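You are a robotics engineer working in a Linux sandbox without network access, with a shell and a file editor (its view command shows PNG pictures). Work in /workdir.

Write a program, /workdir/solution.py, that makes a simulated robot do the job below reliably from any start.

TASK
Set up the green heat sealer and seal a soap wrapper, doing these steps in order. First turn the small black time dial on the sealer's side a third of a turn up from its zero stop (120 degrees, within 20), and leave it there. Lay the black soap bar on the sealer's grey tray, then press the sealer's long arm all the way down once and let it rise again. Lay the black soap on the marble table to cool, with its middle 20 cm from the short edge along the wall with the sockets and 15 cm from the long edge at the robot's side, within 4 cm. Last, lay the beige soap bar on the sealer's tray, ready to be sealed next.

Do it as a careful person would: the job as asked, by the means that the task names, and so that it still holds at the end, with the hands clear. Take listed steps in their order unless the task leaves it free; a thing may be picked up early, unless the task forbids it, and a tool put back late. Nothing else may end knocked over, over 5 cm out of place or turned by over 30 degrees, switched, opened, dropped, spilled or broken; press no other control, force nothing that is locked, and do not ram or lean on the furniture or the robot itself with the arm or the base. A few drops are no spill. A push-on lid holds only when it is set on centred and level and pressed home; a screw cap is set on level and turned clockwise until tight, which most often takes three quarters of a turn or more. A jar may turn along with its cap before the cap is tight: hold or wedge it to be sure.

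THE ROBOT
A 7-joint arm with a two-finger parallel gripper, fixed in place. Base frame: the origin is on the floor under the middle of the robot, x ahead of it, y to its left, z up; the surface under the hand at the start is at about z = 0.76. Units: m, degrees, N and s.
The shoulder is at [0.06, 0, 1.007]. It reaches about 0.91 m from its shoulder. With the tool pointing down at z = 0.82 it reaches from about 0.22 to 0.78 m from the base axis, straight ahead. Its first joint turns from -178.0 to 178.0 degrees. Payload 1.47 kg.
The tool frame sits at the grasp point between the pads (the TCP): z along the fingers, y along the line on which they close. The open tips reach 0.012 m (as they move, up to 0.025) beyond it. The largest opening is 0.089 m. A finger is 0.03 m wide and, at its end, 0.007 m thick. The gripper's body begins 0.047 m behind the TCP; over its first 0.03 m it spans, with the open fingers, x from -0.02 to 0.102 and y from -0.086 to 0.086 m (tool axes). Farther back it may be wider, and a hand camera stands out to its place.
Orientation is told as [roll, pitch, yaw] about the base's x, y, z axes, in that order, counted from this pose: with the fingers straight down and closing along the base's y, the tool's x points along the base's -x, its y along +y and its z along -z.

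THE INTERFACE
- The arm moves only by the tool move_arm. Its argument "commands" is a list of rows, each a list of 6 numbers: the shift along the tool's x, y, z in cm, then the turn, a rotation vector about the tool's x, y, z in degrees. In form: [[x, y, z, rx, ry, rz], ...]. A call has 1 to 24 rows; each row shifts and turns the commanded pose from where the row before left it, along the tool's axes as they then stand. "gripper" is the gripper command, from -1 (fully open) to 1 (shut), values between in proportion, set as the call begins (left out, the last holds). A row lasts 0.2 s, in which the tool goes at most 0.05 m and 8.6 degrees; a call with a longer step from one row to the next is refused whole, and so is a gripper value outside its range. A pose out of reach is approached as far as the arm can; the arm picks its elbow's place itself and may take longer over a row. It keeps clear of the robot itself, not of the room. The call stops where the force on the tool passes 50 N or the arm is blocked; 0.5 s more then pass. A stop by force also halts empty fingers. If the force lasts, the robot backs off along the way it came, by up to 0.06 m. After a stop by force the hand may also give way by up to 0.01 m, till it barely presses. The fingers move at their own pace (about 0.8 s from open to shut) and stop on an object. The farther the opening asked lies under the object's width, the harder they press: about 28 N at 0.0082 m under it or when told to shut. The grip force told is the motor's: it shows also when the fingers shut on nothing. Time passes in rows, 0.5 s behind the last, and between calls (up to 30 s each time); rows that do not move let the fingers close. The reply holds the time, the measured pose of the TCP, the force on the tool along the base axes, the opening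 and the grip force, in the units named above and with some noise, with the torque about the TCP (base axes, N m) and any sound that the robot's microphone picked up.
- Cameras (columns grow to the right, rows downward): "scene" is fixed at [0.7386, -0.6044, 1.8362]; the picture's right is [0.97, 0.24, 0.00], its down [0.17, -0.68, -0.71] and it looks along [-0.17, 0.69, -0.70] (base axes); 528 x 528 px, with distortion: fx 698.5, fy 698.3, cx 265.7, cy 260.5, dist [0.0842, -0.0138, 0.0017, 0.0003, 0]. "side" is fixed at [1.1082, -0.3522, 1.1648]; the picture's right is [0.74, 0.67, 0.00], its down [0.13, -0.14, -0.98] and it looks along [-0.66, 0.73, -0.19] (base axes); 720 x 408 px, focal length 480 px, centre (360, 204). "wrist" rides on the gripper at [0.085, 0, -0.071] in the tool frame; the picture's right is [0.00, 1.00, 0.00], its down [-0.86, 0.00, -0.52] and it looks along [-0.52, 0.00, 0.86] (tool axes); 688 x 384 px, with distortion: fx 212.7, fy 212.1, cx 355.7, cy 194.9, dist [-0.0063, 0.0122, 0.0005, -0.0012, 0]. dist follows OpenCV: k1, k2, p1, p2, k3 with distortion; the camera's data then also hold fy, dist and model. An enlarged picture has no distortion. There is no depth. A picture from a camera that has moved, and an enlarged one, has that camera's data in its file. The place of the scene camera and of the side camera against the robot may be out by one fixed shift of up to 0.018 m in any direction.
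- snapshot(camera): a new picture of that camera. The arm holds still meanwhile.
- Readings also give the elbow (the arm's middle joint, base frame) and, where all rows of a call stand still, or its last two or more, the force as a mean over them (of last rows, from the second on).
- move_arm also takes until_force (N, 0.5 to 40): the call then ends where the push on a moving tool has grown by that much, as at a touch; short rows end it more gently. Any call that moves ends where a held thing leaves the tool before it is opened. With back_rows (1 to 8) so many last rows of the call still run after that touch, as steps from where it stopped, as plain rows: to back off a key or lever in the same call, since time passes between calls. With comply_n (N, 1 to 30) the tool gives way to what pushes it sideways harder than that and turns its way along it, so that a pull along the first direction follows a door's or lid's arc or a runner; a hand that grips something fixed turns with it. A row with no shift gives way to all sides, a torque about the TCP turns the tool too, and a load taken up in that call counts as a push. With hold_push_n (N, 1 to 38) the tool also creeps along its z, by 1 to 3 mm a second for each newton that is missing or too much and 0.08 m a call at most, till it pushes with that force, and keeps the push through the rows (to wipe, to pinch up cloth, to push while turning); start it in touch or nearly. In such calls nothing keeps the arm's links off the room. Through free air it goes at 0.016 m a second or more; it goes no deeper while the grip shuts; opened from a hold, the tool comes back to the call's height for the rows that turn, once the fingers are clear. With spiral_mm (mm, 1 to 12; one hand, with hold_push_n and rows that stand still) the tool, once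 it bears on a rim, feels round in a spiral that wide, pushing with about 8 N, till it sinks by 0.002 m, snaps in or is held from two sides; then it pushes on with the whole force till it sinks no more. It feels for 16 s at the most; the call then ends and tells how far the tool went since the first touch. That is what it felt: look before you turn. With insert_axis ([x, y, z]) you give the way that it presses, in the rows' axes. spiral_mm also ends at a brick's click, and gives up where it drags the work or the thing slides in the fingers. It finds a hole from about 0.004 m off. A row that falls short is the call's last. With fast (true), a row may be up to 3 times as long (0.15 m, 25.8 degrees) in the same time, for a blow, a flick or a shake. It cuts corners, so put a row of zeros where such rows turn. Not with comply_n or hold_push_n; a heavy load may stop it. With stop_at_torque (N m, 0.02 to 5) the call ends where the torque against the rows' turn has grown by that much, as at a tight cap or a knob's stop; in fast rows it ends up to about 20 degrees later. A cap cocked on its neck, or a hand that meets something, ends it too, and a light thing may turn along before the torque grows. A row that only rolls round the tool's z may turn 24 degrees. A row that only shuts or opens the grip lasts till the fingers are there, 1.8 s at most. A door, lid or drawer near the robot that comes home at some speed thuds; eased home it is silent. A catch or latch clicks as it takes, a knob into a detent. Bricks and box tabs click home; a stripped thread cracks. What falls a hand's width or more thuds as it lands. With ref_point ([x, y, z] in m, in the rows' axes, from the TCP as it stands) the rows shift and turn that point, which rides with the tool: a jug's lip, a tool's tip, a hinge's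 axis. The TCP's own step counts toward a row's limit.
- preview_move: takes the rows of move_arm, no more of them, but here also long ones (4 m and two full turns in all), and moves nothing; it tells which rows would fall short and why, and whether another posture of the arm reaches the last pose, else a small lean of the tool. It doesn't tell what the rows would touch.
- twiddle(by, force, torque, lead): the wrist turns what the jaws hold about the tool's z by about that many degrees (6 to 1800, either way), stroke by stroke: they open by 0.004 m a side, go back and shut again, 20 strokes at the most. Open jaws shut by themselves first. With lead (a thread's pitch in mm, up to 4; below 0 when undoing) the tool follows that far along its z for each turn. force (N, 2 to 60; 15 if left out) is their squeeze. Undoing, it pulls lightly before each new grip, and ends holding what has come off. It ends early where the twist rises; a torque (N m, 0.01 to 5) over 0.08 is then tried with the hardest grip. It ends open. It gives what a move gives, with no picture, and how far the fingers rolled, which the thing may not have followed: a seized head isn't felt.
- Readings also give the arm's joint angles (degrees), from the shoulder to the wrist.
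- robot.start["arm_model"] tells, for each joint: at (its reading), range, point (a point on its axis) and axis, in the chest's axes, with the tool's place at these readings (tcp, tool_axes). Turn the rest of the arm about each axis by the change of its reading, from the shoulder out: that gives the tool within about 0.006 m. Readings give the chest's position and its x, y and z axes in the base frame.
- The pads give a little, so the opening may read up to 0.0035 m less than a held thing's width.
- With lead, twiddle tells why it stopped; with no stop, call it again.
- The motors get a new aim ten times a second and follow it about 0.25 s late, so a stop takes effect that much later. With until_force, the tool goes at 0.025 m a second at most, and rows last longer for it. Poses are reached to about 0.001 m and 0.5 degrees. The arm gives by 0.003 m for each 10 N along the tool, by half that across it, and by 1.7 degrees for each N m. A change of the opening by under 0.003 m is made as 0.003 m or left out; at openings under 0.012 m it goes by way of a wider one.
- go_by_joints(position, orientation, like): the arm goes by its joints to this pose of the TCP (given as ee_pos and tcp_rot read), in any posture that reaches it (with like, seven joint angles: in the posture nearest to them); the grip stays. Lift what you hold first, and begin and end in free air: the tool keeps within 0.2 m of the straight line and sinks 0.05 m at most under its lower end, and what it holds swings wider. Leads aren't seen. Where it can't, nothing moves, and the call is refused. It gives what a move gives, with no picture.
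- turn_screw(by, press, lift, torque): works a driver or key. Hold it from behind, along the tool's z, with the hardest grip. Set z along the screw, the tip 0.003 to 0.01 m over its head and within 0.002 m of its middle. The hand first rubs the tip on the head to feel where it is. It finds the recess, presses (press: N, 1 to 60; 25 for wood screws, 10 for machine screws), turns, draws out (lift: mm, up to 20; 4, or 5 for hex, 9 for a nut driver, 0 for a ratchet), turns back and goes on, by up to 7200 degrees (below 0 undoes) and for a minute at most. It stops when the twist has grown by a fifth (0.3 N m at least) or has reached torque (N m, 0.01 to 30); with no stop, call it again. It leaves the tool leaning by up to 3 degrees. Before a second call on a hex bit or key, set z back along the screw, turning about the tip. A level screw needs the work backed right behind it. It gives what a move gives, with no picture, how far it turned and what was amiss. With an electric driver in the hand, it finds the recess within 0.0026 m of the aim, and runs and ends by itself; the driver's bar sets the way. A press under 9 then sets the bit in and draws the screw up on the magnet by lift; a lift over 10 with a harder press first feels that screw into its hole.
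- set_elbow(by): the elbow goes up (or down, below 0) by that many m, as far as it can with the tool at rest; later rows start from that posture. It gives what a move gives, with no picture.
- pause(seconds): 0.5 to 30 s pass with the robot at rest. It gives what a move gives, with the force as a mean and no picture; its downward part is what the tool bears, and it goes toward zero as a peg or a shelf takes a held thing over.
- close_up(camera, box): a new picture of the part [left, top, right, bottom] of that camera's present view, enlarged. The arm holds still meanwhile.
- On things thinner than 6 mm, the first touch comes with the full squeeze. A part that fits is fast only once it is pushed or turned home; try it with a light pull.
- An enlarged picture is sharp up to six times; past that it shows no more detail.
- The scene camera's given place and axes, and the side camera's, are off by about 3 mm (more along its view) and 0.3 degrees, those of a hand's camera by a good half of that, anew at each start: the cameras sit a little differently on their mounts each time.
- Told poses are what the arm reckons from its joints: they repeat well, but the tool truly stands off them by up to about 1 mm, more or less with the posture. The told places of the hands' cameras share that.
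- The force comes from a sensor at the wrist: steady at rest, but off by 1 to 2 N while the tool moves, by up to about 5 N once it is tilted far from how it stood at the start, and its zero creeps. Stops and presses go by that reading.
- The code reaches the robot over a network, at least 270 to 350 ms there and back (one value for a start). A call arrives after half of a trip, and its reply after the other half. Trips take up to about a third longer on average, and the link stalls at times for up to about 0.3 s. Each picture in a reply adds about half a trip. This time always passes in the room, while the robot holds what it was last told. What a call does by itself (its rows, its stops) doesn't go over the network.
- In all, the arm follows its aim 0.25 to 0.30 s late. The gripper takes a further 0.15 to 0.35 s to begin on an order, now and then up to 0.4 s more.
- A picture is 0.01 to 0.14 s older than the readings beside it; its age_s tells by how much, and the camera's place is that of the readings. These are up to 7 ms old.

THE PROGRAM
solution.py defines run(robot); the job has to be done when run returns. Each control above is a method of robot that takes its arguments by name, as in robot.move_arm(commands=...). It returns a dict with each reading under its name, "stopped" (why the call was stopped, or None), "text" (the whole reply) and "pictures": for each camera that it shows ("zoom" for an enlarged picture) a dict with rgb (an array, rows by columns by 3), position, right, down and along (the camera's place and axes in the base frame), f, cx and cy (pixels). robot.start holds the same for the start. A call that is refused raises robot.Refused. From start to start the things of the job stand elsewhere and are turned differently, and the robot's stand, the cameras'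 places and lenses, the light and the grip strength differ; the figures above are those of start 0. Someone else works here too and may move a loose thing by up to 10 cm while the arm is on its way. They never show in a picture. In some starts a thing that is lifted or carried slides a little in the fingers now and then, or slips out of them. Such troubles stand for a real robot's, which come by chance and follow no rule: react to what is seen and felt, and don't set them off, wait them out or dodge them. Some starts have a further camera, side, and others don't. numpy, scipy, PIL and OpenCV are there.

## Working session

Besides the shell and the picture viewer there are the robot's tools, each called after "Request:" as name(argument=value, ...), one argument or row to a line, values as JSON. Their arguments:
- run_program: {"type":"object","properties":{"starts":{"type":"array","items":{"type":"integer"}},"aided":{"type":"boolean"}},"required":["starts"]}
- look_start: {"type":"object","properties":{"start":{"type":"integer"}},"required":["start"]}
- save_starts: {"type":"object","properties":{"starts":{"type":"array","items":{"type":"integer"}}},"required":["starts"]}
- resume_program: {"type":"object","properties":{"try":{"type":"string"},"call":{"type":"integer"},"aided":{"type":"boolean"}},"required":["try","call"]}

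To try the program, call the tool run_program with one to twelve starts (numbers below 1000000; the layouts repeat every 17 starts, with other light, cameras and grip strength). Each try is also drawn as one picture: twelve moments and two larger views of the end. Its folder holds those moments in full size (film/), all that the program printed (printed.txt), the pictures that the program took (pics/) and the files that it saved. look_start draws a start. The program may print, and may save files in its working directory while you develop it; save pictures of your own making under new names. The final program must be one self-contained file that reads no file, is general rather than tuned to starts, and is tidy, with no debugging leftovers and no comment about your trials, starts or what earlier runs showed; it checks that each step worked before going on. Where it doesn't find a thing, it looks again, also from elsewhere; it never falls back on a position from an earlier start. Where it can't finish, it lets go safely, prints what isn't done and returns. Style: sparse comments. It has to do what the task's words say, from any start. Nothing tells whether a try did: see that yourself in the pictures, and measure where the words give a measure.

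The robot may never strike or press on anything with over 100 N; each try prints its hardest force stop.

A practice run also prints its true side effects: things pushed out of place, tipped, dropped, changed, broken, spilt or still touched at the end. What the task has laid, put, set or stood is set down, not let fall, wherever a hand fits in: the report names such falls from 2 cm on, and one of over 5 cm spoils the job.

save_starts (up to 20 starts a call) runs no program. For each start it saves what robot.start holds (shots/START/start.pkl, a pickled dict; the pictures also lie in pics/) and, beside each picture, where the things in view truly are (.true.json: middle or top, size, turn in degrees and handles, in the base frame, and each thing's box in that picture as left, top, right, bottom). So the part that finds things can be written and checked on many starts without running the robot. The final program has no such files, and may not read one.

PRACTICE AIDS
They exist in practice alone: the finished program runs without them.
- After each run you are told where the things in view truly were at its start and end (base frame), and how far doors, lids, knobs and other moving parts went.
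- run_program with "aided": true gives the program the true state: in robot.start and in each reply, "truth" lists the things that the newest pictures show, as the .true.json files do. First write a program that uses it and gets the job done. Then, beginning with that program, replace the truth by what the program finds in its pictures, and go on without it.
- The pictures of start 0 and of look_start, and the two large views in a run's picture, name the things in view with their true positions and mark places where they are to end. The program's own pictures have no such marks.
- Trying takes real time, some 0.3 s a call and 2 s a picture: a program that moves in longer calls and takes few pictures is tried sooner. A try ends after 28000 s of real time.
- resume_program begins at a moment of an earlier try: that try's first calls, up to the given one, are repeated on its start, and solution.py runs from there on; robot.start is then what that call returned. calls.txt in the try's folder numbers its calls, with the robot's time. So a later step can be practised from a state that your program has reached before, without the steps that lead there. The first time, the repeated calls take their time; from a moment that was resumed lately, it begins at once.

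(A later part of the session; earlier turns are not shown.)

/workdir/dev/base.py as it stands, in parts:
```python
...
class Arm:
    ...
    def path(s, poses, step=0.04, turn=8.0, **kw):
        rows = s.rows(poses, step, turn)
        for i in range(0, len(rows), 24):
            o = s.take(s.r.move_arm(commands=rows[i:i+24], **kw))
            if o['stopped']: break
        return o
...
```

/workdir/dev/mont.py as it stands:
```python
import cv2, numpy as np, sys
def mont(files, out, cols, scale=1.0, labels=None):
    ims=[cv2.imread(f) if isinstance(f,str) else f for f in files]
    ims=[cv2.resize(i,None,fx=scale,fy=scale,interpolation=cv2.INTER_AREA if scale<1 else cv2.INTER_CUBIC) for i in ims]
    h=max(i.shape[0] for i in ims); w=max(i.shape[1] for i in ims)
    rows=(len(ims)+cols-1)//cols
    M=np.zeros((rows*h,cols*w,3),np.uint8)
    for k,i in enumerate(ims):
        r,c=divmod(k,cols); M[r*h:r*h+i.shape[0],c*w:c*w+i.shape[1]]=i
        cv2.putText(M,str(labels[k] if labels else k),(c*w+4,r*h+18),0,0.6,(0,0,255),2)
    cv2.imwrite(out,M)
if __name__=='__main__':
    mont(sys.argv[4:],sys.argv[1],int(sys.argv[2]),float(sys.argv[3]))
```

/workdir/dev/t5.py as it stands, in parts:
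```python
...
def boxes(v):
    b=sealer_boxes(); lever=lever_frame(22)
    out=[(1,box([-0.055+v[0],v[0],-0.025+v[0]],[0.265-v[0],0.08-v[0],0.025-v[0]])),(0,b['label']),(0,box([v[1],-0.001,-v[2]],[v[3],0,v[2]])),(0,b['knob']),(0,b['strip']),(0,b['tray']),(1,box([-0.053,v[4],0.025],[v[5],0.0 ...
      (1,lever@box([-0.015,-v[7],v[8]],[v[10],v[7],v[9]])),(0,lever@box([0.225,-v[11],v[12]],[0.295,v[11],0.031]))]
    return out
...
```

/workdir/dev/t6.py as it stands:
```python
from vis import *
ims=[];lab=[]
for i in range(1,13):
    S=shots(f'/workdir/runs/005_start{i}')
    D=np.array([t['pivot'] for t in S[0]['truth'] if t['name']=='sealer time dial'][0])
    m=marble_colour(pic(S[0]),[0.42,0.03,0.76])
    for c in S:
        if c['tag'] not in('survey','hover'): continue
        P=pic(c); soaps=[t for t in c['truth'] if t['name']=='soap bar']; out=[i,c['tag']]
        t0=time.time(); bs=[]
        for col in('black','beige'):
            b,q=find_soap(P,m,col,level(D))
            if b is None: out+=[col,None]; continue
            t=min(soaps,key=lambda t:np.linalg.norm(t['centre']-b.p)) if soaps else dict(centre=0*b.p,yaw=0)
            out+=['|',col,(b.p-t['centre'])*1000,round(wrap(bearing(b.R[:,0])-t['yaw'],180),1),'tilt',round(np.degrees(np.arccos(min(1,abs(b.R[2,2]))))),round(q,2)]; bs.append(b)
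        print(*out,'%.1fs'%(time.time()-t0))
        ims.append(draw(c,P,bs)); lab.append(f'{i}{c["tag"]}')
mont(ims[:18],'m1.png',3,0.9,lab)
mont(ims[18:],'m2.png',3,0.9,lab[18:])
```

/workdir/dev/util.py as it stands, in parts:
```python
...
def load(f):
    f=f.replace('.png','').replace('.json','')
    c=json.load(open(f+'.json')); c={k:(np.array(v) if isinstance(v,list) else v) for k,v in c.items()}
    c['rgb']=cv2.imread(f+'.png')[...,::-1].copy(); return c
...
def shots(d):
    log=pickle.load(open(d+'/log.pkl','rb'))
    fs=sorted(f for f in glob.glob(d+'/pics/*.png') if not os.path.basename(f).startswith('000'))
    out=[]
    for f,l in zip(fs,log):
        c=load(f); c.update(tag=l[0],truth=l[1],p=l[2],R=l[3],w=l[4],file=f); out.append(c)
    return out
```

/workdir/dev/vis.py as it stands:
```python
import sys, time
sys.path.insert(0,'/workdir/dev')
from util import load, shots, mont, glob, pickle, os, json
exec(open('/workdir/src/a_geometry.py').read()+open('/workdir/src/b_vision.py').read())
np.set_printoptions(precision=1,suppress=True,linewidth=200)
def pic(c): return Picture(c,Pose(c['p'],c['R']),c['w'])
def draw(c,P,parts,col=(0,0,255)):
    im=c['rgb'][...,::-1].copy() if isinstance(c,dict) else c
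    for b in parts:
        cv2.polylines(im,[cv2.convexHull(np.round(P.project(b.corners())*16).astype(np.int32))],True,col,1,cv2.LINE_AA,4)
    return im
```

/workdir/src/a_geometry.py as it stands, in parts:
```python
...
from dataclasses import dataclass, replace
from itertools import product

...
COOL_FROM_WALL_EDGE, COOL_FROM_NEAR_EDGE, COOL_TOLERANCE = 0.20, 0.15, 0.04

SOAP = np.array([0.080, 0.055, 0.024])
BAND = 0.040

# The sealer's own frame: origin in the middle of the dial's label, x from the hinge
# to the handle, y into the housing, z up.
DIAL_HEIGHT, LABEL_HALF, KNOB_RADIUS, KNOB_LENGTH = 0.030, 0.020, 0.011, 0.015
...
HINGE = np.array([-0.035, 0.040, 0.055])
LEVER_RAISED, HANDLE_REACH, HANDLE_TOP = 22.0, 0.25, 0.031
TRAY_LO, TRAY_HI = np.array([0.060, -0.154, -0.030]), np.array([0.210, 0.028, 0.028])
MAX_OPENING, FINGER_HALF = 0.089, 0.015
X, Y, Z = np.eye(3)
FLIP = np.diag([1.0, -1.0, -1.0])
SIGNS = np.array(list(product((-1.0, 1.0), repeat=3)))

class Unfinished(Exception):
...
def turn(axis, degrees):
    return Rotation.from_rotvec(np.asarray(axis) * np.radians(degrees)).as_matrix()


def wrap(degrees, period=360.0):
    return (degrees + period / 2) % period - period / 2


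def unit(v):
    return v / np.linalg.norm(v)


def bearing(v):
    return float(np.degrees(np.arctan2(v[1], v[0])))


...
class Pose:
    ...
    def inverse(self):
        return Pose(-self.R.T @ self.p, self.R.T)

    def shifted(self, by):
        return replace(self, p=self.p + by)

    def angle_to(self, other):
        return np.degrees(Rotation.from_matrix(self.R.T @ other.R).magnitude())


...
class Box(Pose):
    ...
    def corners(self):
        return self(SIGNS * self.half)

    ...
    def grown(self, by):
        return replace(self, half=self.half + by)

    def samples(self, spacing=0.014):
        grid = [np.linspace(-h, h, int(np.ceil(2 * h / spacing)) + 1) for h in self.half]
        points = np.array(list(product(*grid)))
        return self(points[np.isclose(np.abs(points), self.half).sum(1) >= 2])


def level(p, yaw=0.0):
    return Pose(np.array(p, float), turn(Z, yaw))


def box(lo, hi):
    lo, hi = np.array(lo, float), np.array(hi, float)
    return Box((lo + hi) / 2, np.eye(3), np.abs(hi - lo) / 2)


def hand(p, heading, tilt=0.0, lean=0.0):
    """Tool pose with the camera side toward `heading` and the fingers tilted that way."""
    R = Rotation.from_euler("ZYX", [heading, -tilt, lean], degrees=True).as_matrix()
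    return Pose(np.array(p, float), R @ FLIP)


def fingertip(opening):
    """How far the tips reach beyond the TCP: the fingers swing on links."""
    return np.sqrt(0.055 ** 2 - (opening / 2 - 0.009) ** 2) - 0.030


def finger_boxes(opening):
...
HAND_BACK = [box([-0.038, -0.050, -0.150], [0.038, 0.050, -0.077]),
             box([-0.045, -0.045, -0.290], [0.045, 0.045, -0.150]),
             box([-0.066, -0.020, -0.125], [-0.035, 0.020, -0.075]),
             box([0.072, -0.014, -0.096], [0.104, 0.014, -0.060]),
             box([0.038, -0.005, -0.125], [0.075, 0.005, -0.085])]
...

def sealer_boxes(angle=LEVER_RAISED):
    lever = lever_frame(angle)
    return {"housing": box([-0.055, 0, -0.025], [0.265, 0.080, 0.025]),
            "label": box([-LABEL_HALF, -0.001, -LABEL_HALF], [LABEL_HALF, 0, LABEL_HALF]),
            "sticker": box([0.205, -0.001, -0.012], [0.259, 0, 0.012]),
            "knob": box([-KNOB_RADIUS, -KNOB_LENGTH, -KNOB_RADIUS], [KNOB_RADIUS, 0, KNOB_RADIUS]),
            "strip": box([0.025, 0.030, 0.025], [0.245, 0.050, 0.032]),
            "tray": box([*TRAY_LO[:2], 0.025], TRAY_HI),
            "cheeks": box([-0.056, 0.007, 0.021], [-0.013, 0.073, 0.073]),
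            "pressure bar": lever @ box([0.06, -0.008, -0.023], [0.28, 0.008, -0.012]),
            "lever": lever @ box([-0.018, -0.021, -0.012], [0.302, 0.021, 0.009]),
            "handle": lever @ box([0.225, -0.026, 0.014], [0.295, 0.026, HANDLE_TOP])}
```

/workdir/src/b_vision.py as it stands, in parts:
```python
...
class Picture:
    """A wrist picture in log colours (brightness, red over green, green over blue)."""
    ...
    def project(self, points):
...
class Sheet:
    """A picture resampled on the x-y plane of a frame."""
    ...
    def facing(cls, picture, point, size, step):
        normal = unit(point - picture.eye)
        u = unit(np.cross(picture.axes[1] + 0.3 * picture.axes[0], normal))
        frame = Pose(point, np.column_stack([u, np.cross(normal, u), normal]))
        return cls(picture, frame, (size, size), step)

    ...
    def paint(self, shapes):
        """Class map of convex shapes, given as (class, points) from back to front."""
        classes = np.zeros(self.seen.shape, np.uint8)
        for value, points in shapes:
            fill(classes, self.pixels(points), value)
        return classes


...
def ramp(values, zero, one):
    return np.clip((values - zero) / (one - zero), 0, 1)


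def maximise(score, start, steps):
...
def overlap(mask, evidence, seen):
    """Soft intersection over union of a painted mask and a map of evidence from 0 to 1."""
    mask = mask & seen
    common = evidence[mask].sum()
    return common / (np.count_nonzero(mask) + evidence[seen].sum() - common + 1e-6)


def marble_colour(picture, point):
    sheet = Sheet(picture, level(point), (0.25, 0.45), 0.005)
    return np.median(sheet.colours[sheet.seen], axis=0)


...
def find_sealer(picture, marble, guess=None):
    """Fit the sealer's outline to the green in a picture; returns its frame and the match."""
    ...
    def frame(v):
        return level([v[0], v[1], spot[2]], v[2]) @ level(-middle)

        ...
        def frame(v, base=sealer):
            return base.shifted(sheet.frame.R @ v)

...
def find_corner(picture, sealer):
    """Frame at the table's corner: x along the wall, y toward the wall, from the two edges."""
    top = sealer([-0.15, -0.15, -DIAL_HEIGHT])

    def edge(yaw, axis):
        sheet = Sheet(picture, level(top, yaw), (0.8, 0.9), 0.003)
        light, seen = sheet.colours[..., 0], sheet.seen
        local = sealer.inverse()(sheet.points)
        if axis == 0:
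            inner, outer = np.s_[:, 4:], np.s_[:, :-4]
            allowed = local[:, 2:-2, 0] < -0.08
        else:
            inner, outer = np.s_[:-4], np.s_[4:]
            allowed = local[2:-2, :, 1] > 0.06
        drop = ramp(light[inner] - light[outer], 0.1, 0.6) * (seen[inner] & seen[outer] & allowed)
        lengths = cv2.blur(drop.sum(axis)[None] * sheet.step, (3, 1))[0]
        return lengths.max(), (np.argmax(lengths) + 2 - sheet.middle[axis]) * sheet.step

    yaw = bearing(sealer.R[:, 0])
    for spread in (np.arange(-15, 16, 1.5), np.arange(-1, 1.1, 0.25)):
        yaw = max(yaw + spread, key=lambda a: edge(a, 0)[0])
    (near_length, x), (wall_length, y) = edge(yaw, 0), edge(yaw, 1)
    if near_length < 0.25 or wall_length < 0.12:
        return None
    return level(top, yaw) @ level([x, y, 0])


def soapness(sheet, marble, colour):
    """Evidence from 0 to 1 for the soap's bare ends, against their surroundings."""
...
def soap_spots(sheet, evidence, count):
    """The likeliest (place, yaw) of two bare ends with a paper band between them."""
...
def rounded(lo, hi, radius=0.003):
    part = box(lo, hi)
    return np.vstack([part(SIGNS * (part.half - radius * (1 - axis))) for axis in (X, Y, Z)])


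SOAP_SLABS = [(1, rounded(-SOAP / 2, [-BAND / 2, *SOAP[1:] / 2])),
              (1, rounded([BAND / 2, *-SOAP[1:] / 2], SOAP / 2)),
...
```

```bash
cd /workdir && python - <<'EOF'
s=open('src/b_vision.py').read()
a=s.index('SOAP_SLABS = ')
s=s[:a]+'''BARE, PAPER = 1, 2
SOAP_SLABS = [(BARE, rounded(-SOAP / 2, [-BAND / 2, *SOAP[1:] / 2])),
              (BARE, rounded([BAND / 2, *-SOAP[1:] / 2], SOAP / 2)),
              (PAPER, box([-BAND / 2, *-SOAP[1:] / 2], [BAND / 2, *SOAP[1:] / 2]).corners())]


def fit_soap(picture, marble, colour, spot, yaw, floor):
    """Fit the bar lying flat, standing on an edge or resting askew; returns its box and the match."""
    sheet = Sheet.facing(picture, np.array([*spot[:2], floor + SOAP[2] / 2]), 0.17, 0.001)
    evidence = soapness(sheet, marble, colour)
    near = np.linalg.norm(sheet.points - sheet.frame.p, axis=-1) < 0.075

    def painted(pose):
        slabs = [(kind, pose(points)) for kind, points in SOAP_SLABS]
        return sheet.paint(sorted(slabs, key=lambda slab: -np.linalg.norm(slab[1].mean(0) - sheet.eye)))

    def fitted(pose_of, start, steps):
        v, _ = maximise(lambda v: overlap(painted(pose_of(v)) == BARE, evidence, sheet.seen & near), start, steps)
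        classes = painted(pose_of(v))
        bare, paper = (classes == BARE) & sheet.seen, (classes == PAPER) & sheet.seen
        if not (bare.any() and paper.any()):
            return pose_of(v), 0.0
        shown = np.count_nonzero(bare | paper) / np.count_nonzero(classes)
        contrast = np.median(sheet.colours[paper, 0]) - np.median(sheet.colours[bare, 0])
        around = cv2.dilate(classes, np.ones((13, 13), np.uint8)) > 0
        banded = ramp(contrast, 0.3, 0.6) if colour == "black" else ramp(contrast, -0.3, -0.1)
        return pose_of(v), overlap(bare, evidence, sheet.seen & around) * ramp(shown, 0.6, 0.9) * banded

    def resting(height, tipped):
        return fitted(lambda v: Pose(np.array([v[0], v[1], floor + height / 2]), turn(Z, v[2]) @ tipped),
                      [*spot[:2], yaw], [0.006, 0.006, 8])

    flat, match = resting(SOAP[2], np.eye(3))
    pose = flat
    if match < 0.72:
        def askew(v):
            R = flat.R @ Rotation.from_rotvec(v[3:], degrees=True).as_matrix()
            p = flat.p + sheet.frame.R @ v[:3]
            lowest = np.abs(R[2]) @ SOAP / 2
            return Pose(np.array([*p[:2], np.clip(p[2], floor + lowest, floor + lowest + 0.035)]), R)

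        others = [resting(SOAP[1], turn(X, 90)), fitted(askew, np.zeros(6), [0.004, 0.004, -0.015, 20, 20, 5])]
        pose, match = max([(flat, match)] + [(p, m - 0.08) for p, m in others], key=lambda r: r[1])
    return Box(pose.p, pose.R, SOAP / 2), match


def find_soap(picture, marble, colour, sealer):
    """The best match for a bar on the table or on the tray, as (box, match)."""
    table, tray = sealer.p[2] - DIAL_HEIGHT, sealer((TRAY_LO + TRAY_HI) / 2)
    tray[2] = sealer.p[2] + TRAY_HI[2]
    found = (None, 0.0)
    for middle, size in (([0.52, 0.05, table], (0.8, 1.0)), (tray, (0.26, 0.26))):
        sheet = Sheet(picture, level(middle + SOAP[2] * Z), size, 0.002)
        for spot, yaw in soap_spots(sheet, soapness(sheet, marble, colour), 2):
            local = sealer.inverse()(spot)[:2]
            if np.all((local > TRAY_LO[:2]) & (local < TRAY_HI[:2])) == (middle is tray):
                found = max(found, fit_soap(picture, marble, colour, spot, yaw, middle[2]), key=lambda r: r[1])
    return found


class Relief:
    """Whatever a mask on a sheet shows, taken to stand out of that plane by a given height."""

    def __init__(self, sheet, mask, height):
        self.sheet, self.height = sheet, height
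        mask = cv2.morphologyEx((mask & sheet.seen).astype(np.uint8), cv2.MORPH_OPEN, np.ones((2, 2), np.uint8))
        mask[[0, -1]] = mask[:, [0, -1]] = 0
        self.gaps = cv2.distanceTransform(1 - mask, cv2.DIST_L2, 3) * sheet.step

    def distance(self, points):
        local = self.sheet.frame.inverse()(points)
        cells = np.round(local[:, :2] / self.sheet.step + self.sheet.middle).astype(int)
        inside = np.clip(cells, 0, 2 * self.sheet.middle.astype(int))
        gaps = self.gaps[inside[:, 1], inside[:, 0]] + np.linalg.norm(cells - inside, axis=1) * self.sheet.step
        return np.hypot(gaps, np.maximum(local[:, 2] - self.height, 0))


def find_clutter(picture, marble, corner, known):
    """Things on the table other than the known boxes."""
    sheet = Sheet(picture, corner @ level([0.36, -0.41, 0]), (0.70, 0.80), 0.003)
    light, red, yellow = np.moveaxis(cv2.blur(sheet.colours - marble, (2, 2)), -1, 0)
    texture = cv2.morphologyEx(light, cv2.MORPH_GRADIENT, np.ones((3, 3), np.uint8))
    odd = (np.hypot(red, yellow) > 0.1) | (texture > 0.3)
    explained = sheet.paint([(1, part.grown(0.008).corners()) for part in known]) > 0
    return Relief(sheet, odd & ~explained, CLUTTER_HEIGHT)


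def find_plugs(picture, corner):
    """Dark plugs and cords on the wall."""
    wall = corner @ Pose(np.array([0.35, WALL_GAP, 0.17]), np.column_stack([X, Z, -Y]))
    sheet = Sheet(picture, wall, (0.70, 0.28), 0.003)
    dip = cv2.morphologyEx(sheet.colours[..., 0], cv2.MORPH_BLACKHAT, np.ones((35, 35), np.uint8))
    return Relief(sheet, dip > 0.6, PLUG_DEPTH)
'''
open('src/b_vision.py','w').write(s)
s=open('src/a_geometry.py').read()
s=s.replace('''SOAP = np''','''WALL_GAP, PLUG_DEPTH, CLUTTER_HEIGHT = 0.022, 0.038, 0.035

SOAP = np''')
open('src/a_geometry.py','w').write(s)
EOF
cd dev && python t6.py | awk '{print}' | cut -c1-150 && cat > t9.py <<'EOF'
from vis import *
ims=[]
for i in range(1,13):
    S=shots(f'/workdir/runs/005_start{i}'); c=S[0]
    D=np.array([t['pivot'] for t in S[0]['truth'] if t['name']=='sealer time dial'][0])
    P=pic(c); m=marble_colour(P,[0.42,0.03,0.76]); s=level(D); co=find_corner(P,s)
    known=[s@b for b in sealer_boxes().values()]+[find_soap(P,m,k,s)[0] for k in('black','beige')]
    out=[]
    for r in (find_clutter(P,m,co,known),find_plugs(P,co)):
        im=cv2.remap(c['rgb'][...,::-1],P.project(r.sheet.points).astype(np.float32),None,cv2.INTER_LINEAR).copy()
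        im[r.gaps==0]=im[r.gaps==0]//2+np.array([0,0,127],np.uint8); out.append(im[::-1])
    ims.append(np.vstack(out[::-1]))
mont(ims,'m1.png',6,1.3,list(range(1,13)))
EOF
python t9.py
```

```text
1 survey | black [2.1 4.  0. ] -0.7 tilt 0 0.86 | beige [2.8 5.9 0. ] 0.9 tilt 0 0.82 0.4s
1 hover | black [1.6 3.4 0. ] -0.4 tilt 0 0.82 | beige [1.3 5.1 0. ] -0.6 tilt 0 0.84 0.4s
1 hover | black [ 44.5 165.5   0. ] -56.2 tilt 0 0.02 | beige [2.1 2.8 0. ] -0.6 tilt 0 0.82 0.5s
2 survey | black [0.5 3.4 0. ] -0.2 tilt 0 0.83 | beige [0.1 0.4 0. ] 1.1 tilt 0 0.79 0.5s
2 hover | black [0.6 1.8 0. ] -0.4 tilt 0 0.79 beige None 0.4s
2 hover | black [107.1  31.    0. ] 35.9 tilt 0 0.06 | beige [-0.6  1.   0. ] 0.1 tilt 0 0.82 0.5s
3 survey | black [5. 3. 0.] -0.7 tilt 0 0.77 | beige [2.9 0.  0. ] 0.9 tilt 0 0.83 0.4s
3 hover | black [ 0.8 -0.2  0. ] -0.5 tilt 0 0.82 beige None 0.3s
3 hover black None | beige [-1.8  0.5  0. ] -0.8 tilt 0 0.82 0.4s
4 survey | black [0.6 3.9 0. ] 0.4 tilt 0 0.82 | beige [1.3 5.1 0. ] 1.2 tilt 0 0.72 0.4s
4 hover | black [-0.7  0.1  0. ] 0.5 tilt 0 0.74 | beige [-0.5 -0.4  0. ] -0.3 tilt 0 0.75 0.3s
4 hover | black [-1.2 -0.2  0. ] -0.8 tilt 0 0.77 | beige [-0.6 -0.6  0. ] 0.9 tilt 0 0.77 0.3s
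5 survey | black [2.6 2.2 0. ] -0.5 tilt 0 0.81 | beige [2.  3.2 0. ] -0.2 tilt 0 0.8 0.4s
5 hover | black [2.5 1.3 0. ] 0.3 tilt 0 0.82 | beige [2.1 4.7 0. ] -0.1 tilt 0 0.54 0.4s
5 hover | black [ 43.9 -26.6  15.5] -79.5 tilt 90 0.6 | beige [0.9 2.5 0. ] 0.0 tilt 0 0.67 0.4s
6 survey | black [0.6 2.3 0. ] 0.5 tilt 0 0.84 | beige [0.5 3.6 0. ] -0.0 tilt 0 0.82 0.4s
6 hover | black [-0.6  0.7  0. ] 0.5 tilt 0 0.82 beige None 0.4s
6 hover | black [144.1  67.1  72.3] 15.1 tilt 68 0.18 | beige [ 0.8 -0.6  0. ] -0.3 tilt 0 0.84 0.4s
7 survey | black [3.  3.1 0. ] 1.0 tilt 0 0.79 | beige [-0.2  1.5  0. ] 0.2 tilt 0 0.84 0.4s
7 hover | black [1.5 1.5 0. ] -0.9 tilt 0 0.77 | beige [-0.8 -0.   0. ] 0.4 tilt 0 0.83 0.4s
7 hover | black [2.2 4.5 0. ] -0.4 tilt 0 0.71 | beige [0.  1.2 0. ] 0.1 tilt 0 0.82 0.5s
8 survey | black [4.  0.4 0. ] -0.7 tilt 0 0.82 | beige [ 4.1 -1.5  0. ] 0.1 tilt 0 0.81 0.4s
8 hover | black [ 1.1 -0.7  0. ] -0.4 tilt 0 0.79 | beige [ 1.5 -7.4  0. ] 0.2 tilt 0 0.34 0.4s
8 hover | black [-1.4  0.4  0. ] 1.1 tilt 0 0.37 | beige [-1.1  0.1  0. ] 0.3 tilt 0 0.81 0.4s
9 survey | black [4.4 2.6 0. ] 1.2 tilt 0 0.79 | beige [3.1 1.5 0. ] 0.3 tilt 0 0.82 0.4s
9 hover | black [3.  0.8 0. ] 0.9 tilt 0 0.79 | beige [2.5 0.4 0. ] 0.3 tilt 0 0.83 0.4s
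9 hover | black [1.1 4.2 0. ] -0.5 tilt 0 0.74 | beige [0.7 3.  0. ] 0.3 tilt 0 0.84 0.4s
10 survey | black [3.6 0.6 0. ] 0.4 tilt 0 0.81 | beige [ 3.2 -0.7  0. ] 0.6 tilt 0 0.78 0.4s
10 hover | black [1.5 2.2 0. ] -0.3 tilt 0 0.82 | beige [0.1 2.2 0. ] 1.5 tilt 0 0.85 0.3s
10 hover black None | beige [ 0.  -2.2  0. ] 0.3 tilt 0 0.86 0.4s
11 survey | black [-0.6  3.   0. ] 0.2 tilt 0 0.78 | beige [-1.9  1.6  0. ] -0.5 tilt 0 0.78 0.4s
11 hover | black [-0.6  1.7  0. ] -0.1 tilt 0 0.77 | beige [-1.2 -0.3  0. ] 0.1 tilt 0 0.81 0.5s
11 hover | black [-305.6   89.1    0. ] 12.1 tilt 0 0.43 | beige [-0.4  1.8  0. ] -0.3 tilt 0 0.79 0.4s
12 survey | black [ 1. -0.  0.] -0.1 tilt 0 0.78 | beige [ 0.8 -0.3  0. ] -0.4 tilt 0 0.82 0.4s
12 hover | black [ 1.9 -0.   0. ] -0.5 tilt 0 0.74 beige None 0.4s
12 hover | black [2. 1. 0.] -0.7 tilt 0 0.73 | beige [0.1 0.1 0. ] 0.7 tilt 0 0.78 0.4s
```

View /workdir/dev/m1.png

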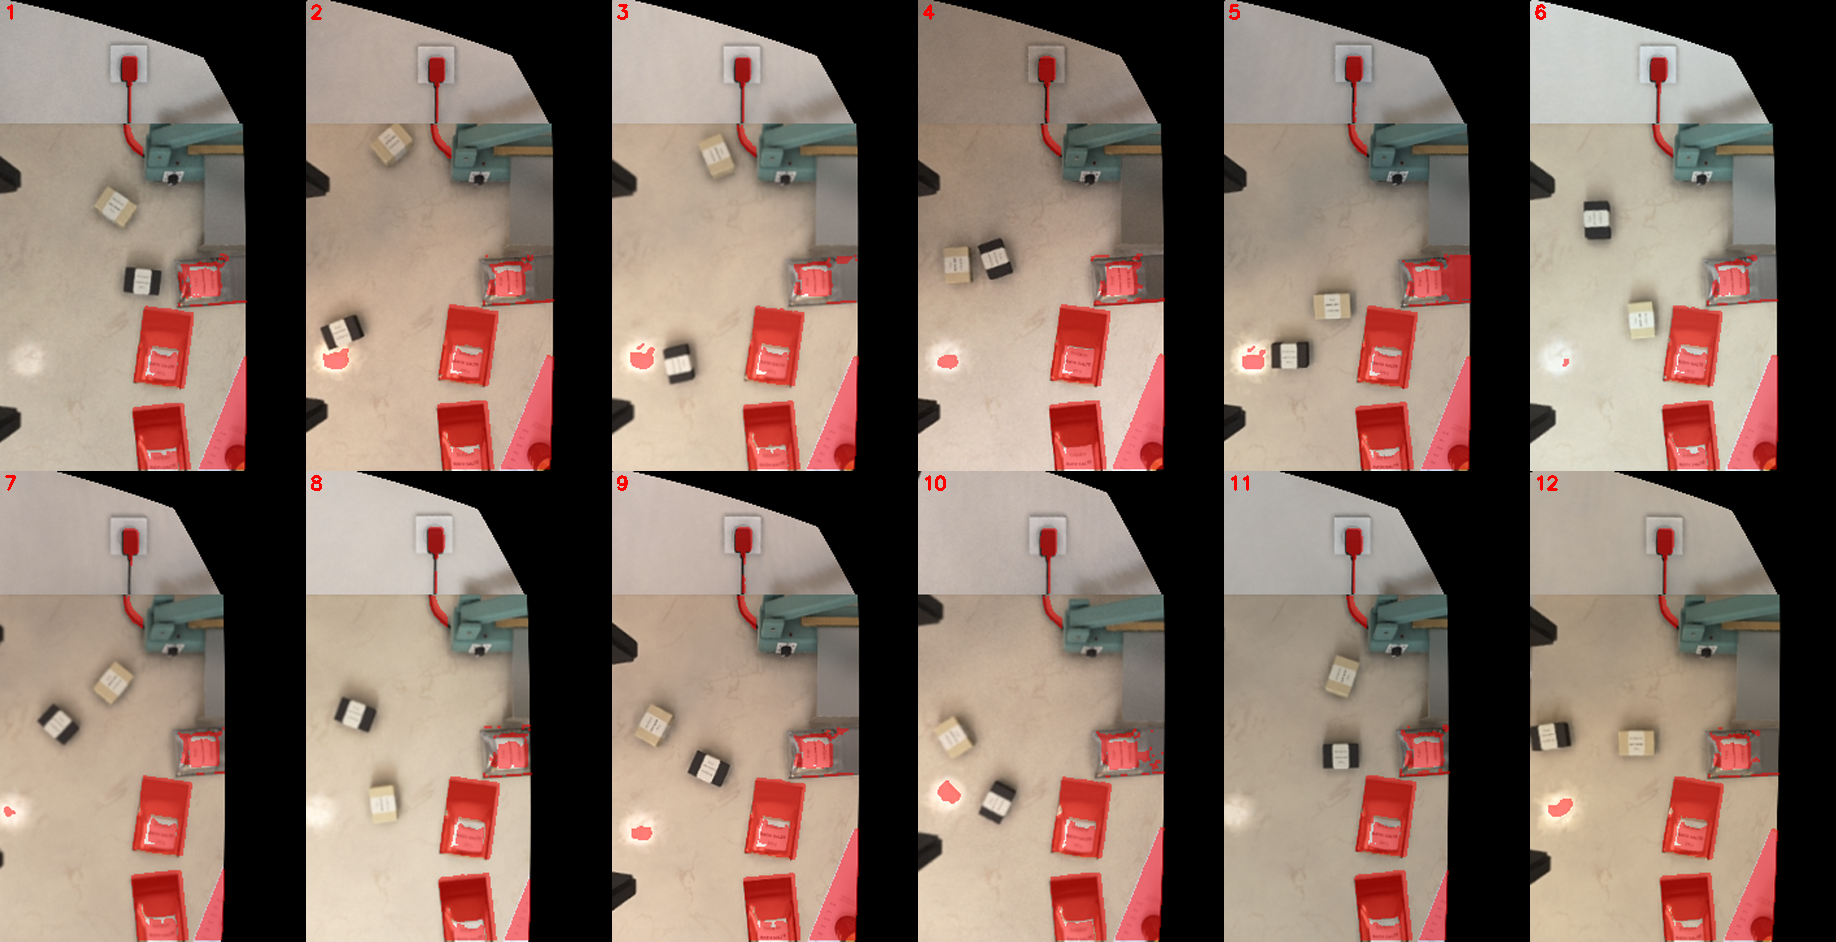

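```bash
cd /workdir && python - <<'EOF'
s=open('src/b_vision.py').read()
s=s.replace('''BARE, PAPER = 1, 2
SOAP_SLABS = [(BARE, rounded(-SOAP / 2, [-BAND / 2, *SOAP[1:] / 2])),
              (BARE, rounded([BAND / 2, *-SOAP[1:] / 2], SOAP / 2)),
              (PAPER, box(''','''PAPER, ENDS = 1, (2, 3)
SOAP_SLABS = [(ENDS[0], rounded(-SOAP / 2, [-BAND / 2, *SOAP[1:] / 2])),
              (ENDS[1], rounded([BAND / 2, *-SOAP[1:] / 2], SOAP / 2)),
              (PAPER, box(''')
s=s.replace('''painted(pose_of(v)) == BARE''','''painted(pose_of(v)) > PAPER''')
s=s.replace('''        bare, paper = (classes == BARE) & sheet.seen, (classes == PAPER) & sheet.seen
        if not (bare.any() and paper.any()):
            return pose_of(v), 0.0
''','''        bare, paper = (classes > PAPER) & sheet.seen, (classes == PAPER) & sheet.seen
        if not paper.any() or min(evidence[classes == end].sum() for end in ENDS) <= 0.12 * bare.sum():
            return pose_of(v), 0.0
''')
s=s.replace('''        mask[[0, -1]] = mask[:, [0, -1]] = 0
''','''        mask = cv2.morphologyEx(mask, cv2.MORPH_CLOSE, np.ones((9, 9), np.uint8))
''')
s=s.replace('''        self.gaps = cv2.distanceTransform(1 - mask, cv2.DIST_L2, 3) * sheet.step''','''        self.gaps = np.minimum(cv2.distanceTransform(1 - mask, cv2.DIST_L2, 3) * sheet.step, 1.0)''')
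open('src/b_vision.py','w').write(s)
EOF
cd dev && python t6.py | grep -E "^(5|11|1|8) " | cut -c1-150
```

```text
1 survey | black [2.1 4.  0. ] -0.7 tilt 0 0.86 | beige [2.8 5.9 0. ] 0.9 tilt 0 0.82 0.4s
1 hover | black [1.6 3.4 0. ] -0.4 tilt 0 0.82 | beige [1.3 5.1 0. ] -0.6 tilt 0 0.84 0.4s
1 hover | black [ 44.5 165.5   0. ] -56.2 tilt 0 0.02 | beige [2.1 2.8 0. ] -0.6 tilt 0 0.82 0.5s
5 survey | black [2.6 2.2 0. ] -0.5 tilt 0 0.81 | beige [2.  3.2 0. ] -0.2 tilt 0 0.8 0.4s
5 hover | black [2.5 1.3 0. ] 0.3 tilt 0 0.82 beige None 0.5s
5 hover black None | beige [0.9 2.5 0. ] 0.0 tilt 0 0.67 0.5s
8 survey | black [4.  0.4 0. ] -0.7 tilt 0 0.82 | beige [ 4.1 -1.5  0. ] 0.1 tilt 0 0.81 0.5s
8 hover | black [ 1.1 -0.7  0. ] -0.4 tilt 0 0.79 beige None 0.5s
8 hover | black [-1.4  0.4  0. ] 1.1 tilt 0 0.37 | beige [-1.1  0.1  0. ] 0.3 tilt 0 0.81 0.5s
11 survey | black [-0.6  3.   0. ] 0.2 tilt 0 0.78 | beige [-1.9  1.6  0. ] -0.5 tilt 0 0.78 0.5s
11 hover | black [-0.6  1.7  0. ] -0.1 tilt 0 0.77 | beige [-1.2 -0.3  0. ] 0.1 tilt 0 0.81 0.6s
11 hover | black [-305.6   89.1    0. ] 12.1 tilt 0 0.43 | beige [-0.4  1.8  0. ] -0.3 tilt 0 0.79 0.6s
```

```bash
cd /workdir && cat > src/c_arm.py <<'EOF'


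# --------------------------------------------------------------------- arm

class Arm:
    """Moves the tool through lists of poses and keeps the latest readings."""

    def __init__(self, robot):
        self.robot = robot
        self.shoulder = np.add(robot.start["chest position"], robot.start["arm_model"]["point"][1])
        self.note(robot.start)

    def note(self, reply):
        R = Rotation.from_euler("xyz", reply["tcp_rot"], degrees=True).as_matrix()
        self.pose = Pose(np.array(reply["ee_pos"], float), R @ TOOL_AT_ZERO)
        self.opening = reply["grip_width"]
        self.force = np.array(reply.get("mean force", reply["ft_force"]), float)
        return not reply["stopped"]

    def azimuth(self, p):
        return bearing(p - self.shoulder)

    def twist(self, pose):
        """The hand's heading counted from the arm's direction: roughly the last joint's angle."""
        return wrap(bearing(pose.R[:, 1]) + 90 - self.azimuth(pose.p))

    def reaches(self, pose):
        fingers = pose.R[:, 2]
        wrist = pose.p - 0.247 * fingers - self.shoulder
        outward = unit(wrist * [1, 1, 0])
        span = np.linalg.norm(wrist - 0.076 * unit(outward - (outward @ fingers) * fingers))
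        return 0.17 < span < 0.63 and abs(self.twist(pose)) < 160

    def swung(self, pose, p):
        """The pose taken to another place with its twist kept."""
        return Pose(p, turn(Z, self.azimuth(p) - self.azimuth(pose.p)) @ pose.R)

    def between(self, a, b, step=0.035, degrees=7.0):
        """Poses from a to b that turn the way round which the last joint allows."""
        def angles(pose):
            heading, pitch, lean = Rotation.from_matrix(pose.R @ FLIP).as_euler("ZYX", degrees=True)
            azimuth = self.azimuth(pose.p)
            return np.array([azimuth + wrap(heading - azimuth), -pitch, lean])

        first, change = angles(a), angles(b) - angles(a)
        count = int(max(np.linalg.norm(b.p - a.p) / step, np.linalg.norm(change) / degrees)) + 1
        return [hand(a.p + (b.p - a.p) * k / count, *(first + change * k / count)) for k in range(1, count + 1)]

    def follow(self, poses, step=0.045, **options):
        """True if the tool came through without a stop."""
        rows, at = [], self.pose
        for pose in poses:
            spin = Rotation.from_matrix(at.R.T @ pose.R).as_rotvec(degrees=True)
            count = int(max(np.linalg.norm(pose.p - at.p) / step, np.linalg.norm(spin) / 8.4)) + 1
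            for k in range(count):
                R = at.R @ Rotation.from_rotvec(spin * k / count, degrees=True).as_matrix()
                rows.append((np.r_[(pose.p - at.p) @ R * 100, spin] / count).tolist())
            at = pose
        return all(self.note(self.robot.move_arm(commands=rows[k:k + 24], **options))
                   for k in range(0, len(rows), 24))

    def move(self, pose, step=0.035, **options):
        return self.follow(self.between(self.pose, pose, step), **options)

    def go_by_joints(self, pose):
        orientation = Rotation.from_matrix(pose.R @ TOOL_AT_ZERO).as_euler("xyz", degrees=True)
        elbow_up = [self.azimuth(pose.p), -20, 0, 110, 0, 75, -self.twist(pose)]
        try:
            return self.note(self.robot.go_by_joints(position=pose.p.tolist(), orientation=orientation.tolist(),
                                                     like=elbow_up))
        except self.robot.Refused:
            return self.move(pose)

    def grip(self, opening):
        command = float(np.clip(1 - 2 * opening / MAX_OPENING, -1, 1))
        for _ in range(3):
            if self.note(self.robot.move_arm(commands=[[0] * 6], gripper=command)):
                break

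    def steady_force(self, seconds=0.5):
        self.note(self.robot.pause(seconds=seconds))
        return self.force

    def picture(self):
        return Picture(self.robot.snapshot(camera="wrist")["pictures"]["wrist"], self.pose, self.opening)

    def close_up(self, picture, point, radius):
        half = radius * picture.focal / np.linalg.norm(point - picture.eye)
        middle = np.clip(picture.project(point), half, picture.size - half)
        frame = [int(v) for v in (*(middle - half), *(middle + half))]
        return Picture(self.robot.close_up(camera="wrist", box=frame)["pictures"]["zoom"], self.pose, self.opening)
EOF
cat > src/d_plan.py <<'EOF'


# ---------------------------------------------------------------- planning

@dataclass
class Grasp(Pose):
    width: float
    opening: float


@lru_cache(maxsize=None)
def hand_points(millimetres):
    return np.vstack([part.samples() for part in finger_boxes(millimetres / 1000)]
                     + [part.grown(0.004).samples(0.02) for part in HAND_BACK])


def hand_shape(opening):
    return hand_points(round(opening * 1000))


def release_opening(width):
    return min(width + 0.014, MAX_OPENING)


def cheapest(options, further_cost):
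    """Branch and bound over (cost, option) pairs; returns the best total and its option."""
    best, choice = np.inf, None
    for cost, option in sorted(options, key=lambda pair: pair[0]):
        if cost >= best:
            break
        total = cost + further_cost(option, best - cost)
        if total < best:
            best, choice = total, option
    return best, choice


class Workplace:
    """What has been seen of the table, and ways for the hand to move there without a bump."""

    def __init__(self, arm, picture, marble, sealer, corner):
        self.arm, self.marble, self.sealer, self.corner = arm, marble, sealer, corner
        self.soaps, self.failed_grasps = {}, []
        self.spot_soaps(picture, COLOURS)
        self.plugs = find_plugs(picture, corner)
        self.clutter = find_clutter(picture, marble, corner, self.boxes())

    def spot_soaps(self, picture, colours):
        found = {colour: find_soap(picture, self.marble, colour, self.sealer) for colour in colours}
        seen = {colour: soap for colour, (soap, match) in found.items() if match > 0.55}
        self.soaps.update(seen)
        return seen

    def boxes(self, without=None):
        soaps = [soap for colour, soap in self.soaps.items() if colour != without]
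        return [self.sealer @ part for part in sealer_boxes().values()] + soaps

    def above_support(self, points):
        tray = self.sealer @ box(TRAY_LO, TRAY_HI)
        return min(points[:, 2].min() - self.corner.p[2], tray.distance(points).min())

    def clearance(self, points, without):
        """Room to the sides, for a hand that works close over the table or the tray."""
        parts = dict(sealer_boxes(), tray=box(TRAY_LO, TRAY_HI - 0.018 * Z))
        local = self.sealer.inverse()(points)
        return min(WALL_GAP - self.corner.inverse()(points)[:, 1].max(),
                   self.plugs.distance(points).min(),
                   self.clutter.distance(points).min() + TIGHT_PLACING,
                   *(part.distance(local).min() for part in parts.values()),
                   *(soap.distance(points).min() for colour, soap in self.soaps.items() if colour != without))

    def crowding(self, pose, shape, without, least):
        """Cost of coming down to the pose and rising from it; infinite if that can't be done."""
        if not (self.arm.reaches(pose) and self.arm.reaches(pose.shifted(HOVER * Z))):
            return np.inf
        points, room = pose(shape), AMPLE
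        for height in np.linspace(0, HOVER, 4):
            room = min(room, self.clearance(points + height * Z, without))
            if room < least:
                return np.inf
        return 1 - room / AMPLE

    def grasps(self, soap):
        heights = soap.corners()[:, 2]
        tips = max(heights.min() + 0.004, heights.max() - 0.033)
        for axis, sign, tilt, shift in product((1, 0), (1, -1), TILTS, (0, -0.012, 0.012)):
            closing, width = sign * soap.R[:, axis], SOAP[axis]
            if abs(closing[2]) > 0.4:
                continue
            forward = unit(np.cross(Z, closing))
            R = np.column_stack([forward, closing, np.cross(forward, closing)]) @ turn(Y, tilt)
            p = soap.p + shift * forward - (fingertip(width) - 0.010) * R[:, 2]
            p[2] = tips - (hand_shape(width)[:, 2] > 0).dot(0) - min(hand_shape(width)[hand_shape(width)[:, 2] > 0] @ R[2])
            for opening in {min(width + gap, MAX_OPENING) for gap in (0.011, 0.022)}:
                grasp = Grasp(p, R, width, opening)
                cost = (abs(tilt - 18) / 80 + 20 * abs(shift) + 35 * (width + 0.022 - opening) + 0.3 * (axis == 0)
                        + abs(self.arm.twist(grasp)) / 1000)
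                tried = sum(grasp.angle_to(old) < 15 and np.linalg.norm(p - old.p) < 0.01
                            for old in self.failed_grasps)
                yield cost + 0.6 * tried, grasp

    def grasp_crowding(self, colour, grasp):
        shape = hand_shape(grasp.opening)
        if (self.above_support(grasp(hand_shape(grasp.width))) < 0.002
                or self.soaps[colour].distance(grasp(shape)).min() < 0.003):
            return np.inf
        return self.crowding(grasp, shape, colour, TIGHT_GRASPING)

    def placing_crowding(self, colour, pose, held, width):
        if not self.arm.reaches(pose) or self.above_support(pose(hand_shape(width))) < 0.002:
            return np.inf
        shape = np.vstack([hand_shape(release_opening(width)), held.samples()])
        return self.crowding(pose, shape, colour, TIGHT_PLACING)

    def plan_placing(self, colour, grasp, held, spots):
        """The best (cost, tool pose) that lays the held bar flat on one of the (cost, place) spots."""
        flat = min((np.eye(3), FLIP), key=lambda R: (R @ held.R.T)[2, 2])
        options = []
        for (cost, spot), yaw in product(spots, range(0, 360, 15)):
            pose = Pose(spot + SOAP[2] / 2 * Z, turn(Z, yaw) @ flat) @ held.inverse()
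            options.append((cost + abs(self.arm.twist(pose) - self.arm.twist(grasp)) / 1500, pose))
        return cheapest(options, lambda pose, _: self.placing_crowding(colour, pose, held, grasp.width))

    def plan_grasp(self, colour, spots):
        soap, hopeless = self.soaps[colour], set()

        def further_cost(grasp, budget):
            held = grasp.inverse() @ soap
            grip = (*np.round(held.p, 3), *np.round(np.abs(held.R[2]), 2))
            cost = np.inf if grip in hopeless else self.grasp_crowding(colour, grasp)
            if cost < budget:
                cost += self.plan_placing(colour, grasp, held, spots)[0]
                if cost == np.inf:
                    hopeless.add(grip)
            return cost

        return cheapest(self.grasps(soap), further_cost)[1]

    def route(self, goal, shape, margin, without=None):
        """Poses to the goal that turn the hand over the open table and rise over what is in the way."""
        start, boxes = self.arm.pose, self.boxes(without)
        stops = [start, goal]
        if np.linalg.norm((goal.p - start.p)[:2]) > 0.12 or start.angle_to(goal) > 30:
            hub = np.array([*self.corner(OPEN_TABLE)[:2], min(start.p[2], goal.p[2])])
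            stops[1:1] = [self.arm.swung(start, hub), self.arm.swung(goal, hub)]
        poses = [pose for a, b in zip(stops, stops[1:]) for pose in self.arm.between(a, b, 0.028)]

        def room(points):
            return min(self.above_support(points), *(part.distance(points).min() for part in boxes + [self.clutter]))

        ends = [(end.p, room(end(shape))) for end in (start, goal)]
        heights = []
        for pose in poses:
            needed = min(margin, *(gap + 0.25 * np.linalg.norm(pose.p - p) for p, gap in ends)) - 0.002
            points = pose(shape)
            lift = next((h for h in np.arange(0, 0.3, 0.005) if room(points + h * Z) >= needed), None)
            if lift is None:
                raise Unfinished("there is no free way for the hand")
            heights.append(lift)
        lifts = [max(heights[max(k - 1, 0):k + 2]) for k in range(len(poses))]
        return [pose.shifted(lift * Z) for pose, lift in zip(poses, lifts)] + [goal]

    def tray_spots(self):
        return [(10 * abs(y + 0.06) + 10 * abs(x - 0.132), self.sealer([x, y, TRAY_HI[2]]))
                for x, y in ((0.132, -0.06), (0.132, -0.072), (0.122, -0.072))]

    def cooling_place(self):
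        return self.corner([COOL_FROM_NEAR_EDGE, -COOL_FROM_WALL_EDGE, 0])

    def cooling_spots(self):
        return [(0.0, self.cooling_place())] + [(0.45, self.cooling_place() + turn(Z, a) @ [0.012, 0, 0])
                                                for a in range(0, 360, 60)]

    def spare_spots(self):
        """Places on the open table, away from the cooling place, to put a bar down for a while."""
        spots = [self.corner(OPEN_TABLE + [x, y, 0]) for x, y in product((-0.06, 0), (0, -0.06, -0.12, -0.18))]
        return [(np.linalg.norm(spot - self.corner(OPEN_TABLE)), spot) for spot in spots
                if np.linalg.norm(spot - self.cooling_place()) > 0.14]

    def on_tray(self, soap):
        corners = self.sealer.inverse()(soap.corners())
        inside = np.all(corners[:, :2] > TRAY_LO[:2] + 0.005) and np.all(corners[:, :2] < [TRAY_HI[0] - 0.005, 0.015])
        return inside and abs(corners[:, 2].max() - TRAY_HI[2] - SOAP[2]) < 0.015

    def cooling(self, soap):
        return np.linalg.norm(soap.p - self.cooling_place() - SOAP[2] / 2 * Z) < 0.6 * COOL_TOLERANCE
EOF
python - <<'EOF'
s=open('/workdir/src/d_plan.py').read()
s=s.replace('''            p[2] = tips - (hand_shape(width)[:, 2] > 0).dot(0) - min(hand_shape(width)[hand_shape(width)[:, 2] > 0] @ R[2])
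''','''            p[2] = tips - fingertip(width) * R[2, 2] + np.abs(R[2, :2]) @ [FINGER_HALF, width / 2 + 0.007]
''')
open('/workdir/src/d_plan.py','w').write(s)
s=open('/workdir/src/a_geometry.py').read()
s=s.replace('''from itertools''','''from functools import lru_cache
from itertools''')
s=s.replace('''X, Y, Z = np.eye(3)
FLIP = np.diag([1.0, -1.0, -1.0])
''','''TILTS = (-50, -40, -25, -12, 0, 10, 18, 26, 35, 45)
HOVER, CARRY_HEIGHT = 0.10, 0.035
AMPLE, TIGHT_PLACING, TIGHT_GRASPING = 0.022, 0.008, 0.003
OPEN_TABLE = np.array([0.27, -0.28, 0.0])  # from the table's corner

X, Y, Z = np.eye(3)
FLIP, TOOL_AT_ZERO = np.diag([1.0, -1.0, -1.0]), np.diag([-1.0, 1.0, -1.0])
''')
s=s.replace('''BAND = 0.040
''','''BAND = 0.040
COLOURS = ("black", "beige")
''')
s=s.replace('''def sealer_boxes(''','''@lru_cache(maxsize=None)
def sealer_boxes(''')
s=s.replace('''LEVER_RAISED, HANDLE''','''POINTER_AT_ZERO = -120.0
LEVER_RAISED, HANDLE''')
open('/workdir/src/a_geometry.py','w').write(s)
EOF
cat > dev/t10.py <<'EOF'
import sys,time,pickle,glob,json
sys.path.insert(0,'/workdir/dev')
from util import shots
exec(''.join(open(f).read() for f in sorted(glob.glob('/workdir/src/[a-d]_*.py'))))
np.set_printoptions(precision=3,suppress=True,linewidth=200)
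class Fake: start=pickle.load(open('/workdir/shots/0/start.pkl','rb'))
def world(i):
    c=shots(f'/workdir/runs/005_start{i}')[0]; P=Picture(c,Pose(c['p'],c['R']),c['w']); m=marble_colour(P,[0.42,0.03,0.76])
    s,_=find_sealer(P,m); arm=Arm(Fake); arm.pose=Pose(c['p'],c['R'])
    return Workplace(arm,P,m,s,find_corner(P,s))
def desc(w,p):
    h,t,l=Rotation.from_matrix(p.R@FLIP).as_euler('ZYX',degrees=True); return 'h%d tw%d t%d'%(h,w.arm.twist(p),-round(t))
def do(w,col,spots,tag):
    t0=time.time(); g=w.plan_grasp(col,spots); t1=time.time()-t0
    if g is None: print('  ',tag,col,'NO PLAN %.1fs'%t1); return False
    held=g.inverse()@w.soaps[col]; c,pl=w.plan_placing(col,g,held,spots)
    w.arm.pose=Pose(g.p+CARRY_HEIGHT*Z,g.R); shape=np.vstack([hand_shape(g.width),held.samples()]); t0=time.time()
    r=w.route(pl.shifted(CARRY_HEIGHT*Z),shape,0.018,col); t2=time.time()-t0
    wall=min(WALL_GAP-w.corner.inverse()(p(shape))[:,1].max() for p in r)
    print('  ',tag,col,desc(w,g),'w%.3f o%.3f'%(g.width,g.opening),'held',held.p,'cr %.2f'%w.grasp_crowding(col,g),'->',desc(w,pl),(pl@held).p-w.sealer.p,'c %.2f'%c,'n',len(r),'maxz %.3f'%max((p@held).p[2]-0.772 for p in r),'wall %.3f'%wall,'unreach',sum(not w.arm.reaches(p) for p in r),'%.1fs %.1fs'%(t1,t2))
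    w.soaps[col]=pl@held; return True
if __name__=='__main__':
  for i in range(1,13):
    w=world(i); print(i)
    for col,sp,tag in (('black',w.tray_spots(),'tray'),('black',w.cooling_spots(),'cool'),('beige',w.tray_spots(),'tray')):
        if not do(w,col,sp,tag):
            do(w,col,w.spare_spots(),'spare'); do(w,col,sp,tag)
EOF
cd dev && python t10.py
```

```text
1
   tray black h-6 tw-15 t18 w0.055 o0.077 held [-0.002  0.     0.018] cr 0.13 -> h30 tw11 t18 [ 0.132 -0.073  0.04 ] c 0.32 n 19 maxz 0.093 wall 0.182 unreach 0 0.4s 0.0s
   cool black h29 tw11 t18 w0.055 o0.077 held [-0.002  0.     0.018] cr 0.02 -> h45 tw6 t18 [-0.25  -0.052 -0.018] c 0.00 n 18 maxz 0.087 wall 0.152 unreach 0 0.0s 0.0s
   tray beige h-34 tw-63 t18 w0.055 o0.077 held [-0.002  0.     0.018] cr 0.00 -> h30 tw11 t18 [ 0.132 -0.073  0.04 ] c 0.35 n 25 maxz 0.093 wall 0.129 unreach 0 0.3s 0.0sTraceback (most recent call last):
  File "/workdir/dev/t10.py", line 24, in <module>
    w=world(i); print(i)
  File "/workdir/dev/t10.py", line 10, in world
    return Workplace(arm,P,m,s,find_corner(P,s))
  File "<string>", line 654, in __init__
  File "<string>", line 516, in find_plugs
TypeError: unsupported operand type(s) for @: 'NoneType' and 'Pose'
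```

```bash
cd /workdir/dev && sed -i 's/^    if near_length < 0.25/    DBG.append((near_length,wall_length,yaw))\n&/' ../src/b_vision.py && cat > t11.py <<'EOF'
from vis import *
DBG=[]
for i in range(1,13):
    S=shots(f'/workdir/runs/005_start{i}'); c=S[0]
    D=np.array([t['pivot'] for t in S[0]['truth'] if t['name']=='sealer time dial'][0])
    P=pic(c); m=marble_colour(P,[0.42,0.03,0.76]); s,_=find_sealer(P,m); find_corner(P,s); find_corner(P,level(D)); print(i,np.round(DBG[-2:],3).tolist())
    if i in (2,4):
        sh=Sheet(P,level(D+[-0.15,-0.15,-0.03]),(0.8,0.9),0.001)
        cv2.imwrite(f'm{i//2}.png',cv2.remap(c['rgb'][...,::-1],P.project(sh.points).astype(np.float32),None,cv2.INTER_CUBIC)[::-1][:500])
mont(['m1.png','m2.png'],'m1.png',2,1.1)
EOF
python t11.py; sed -i '/DBG.append/d' ../src/b_vision.py
```

```text
Traceback (most recent call last):
  File "/workdir/dev/t11.py", line 6, in <module>
    P=pic(c); m=marble_colour(P,[0.42,0.03,0.76]); s,_=find_sealer(P,m); find_corner(P,s); find_corner(P,level(D)); print(i,np.round(DBG[-2:],3).tolist())
                                                                         ~~~~~~~~~~~^^^^^
  File "<string>", line 376, in find_corner
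NameError: name 'DBG' is not defined
```

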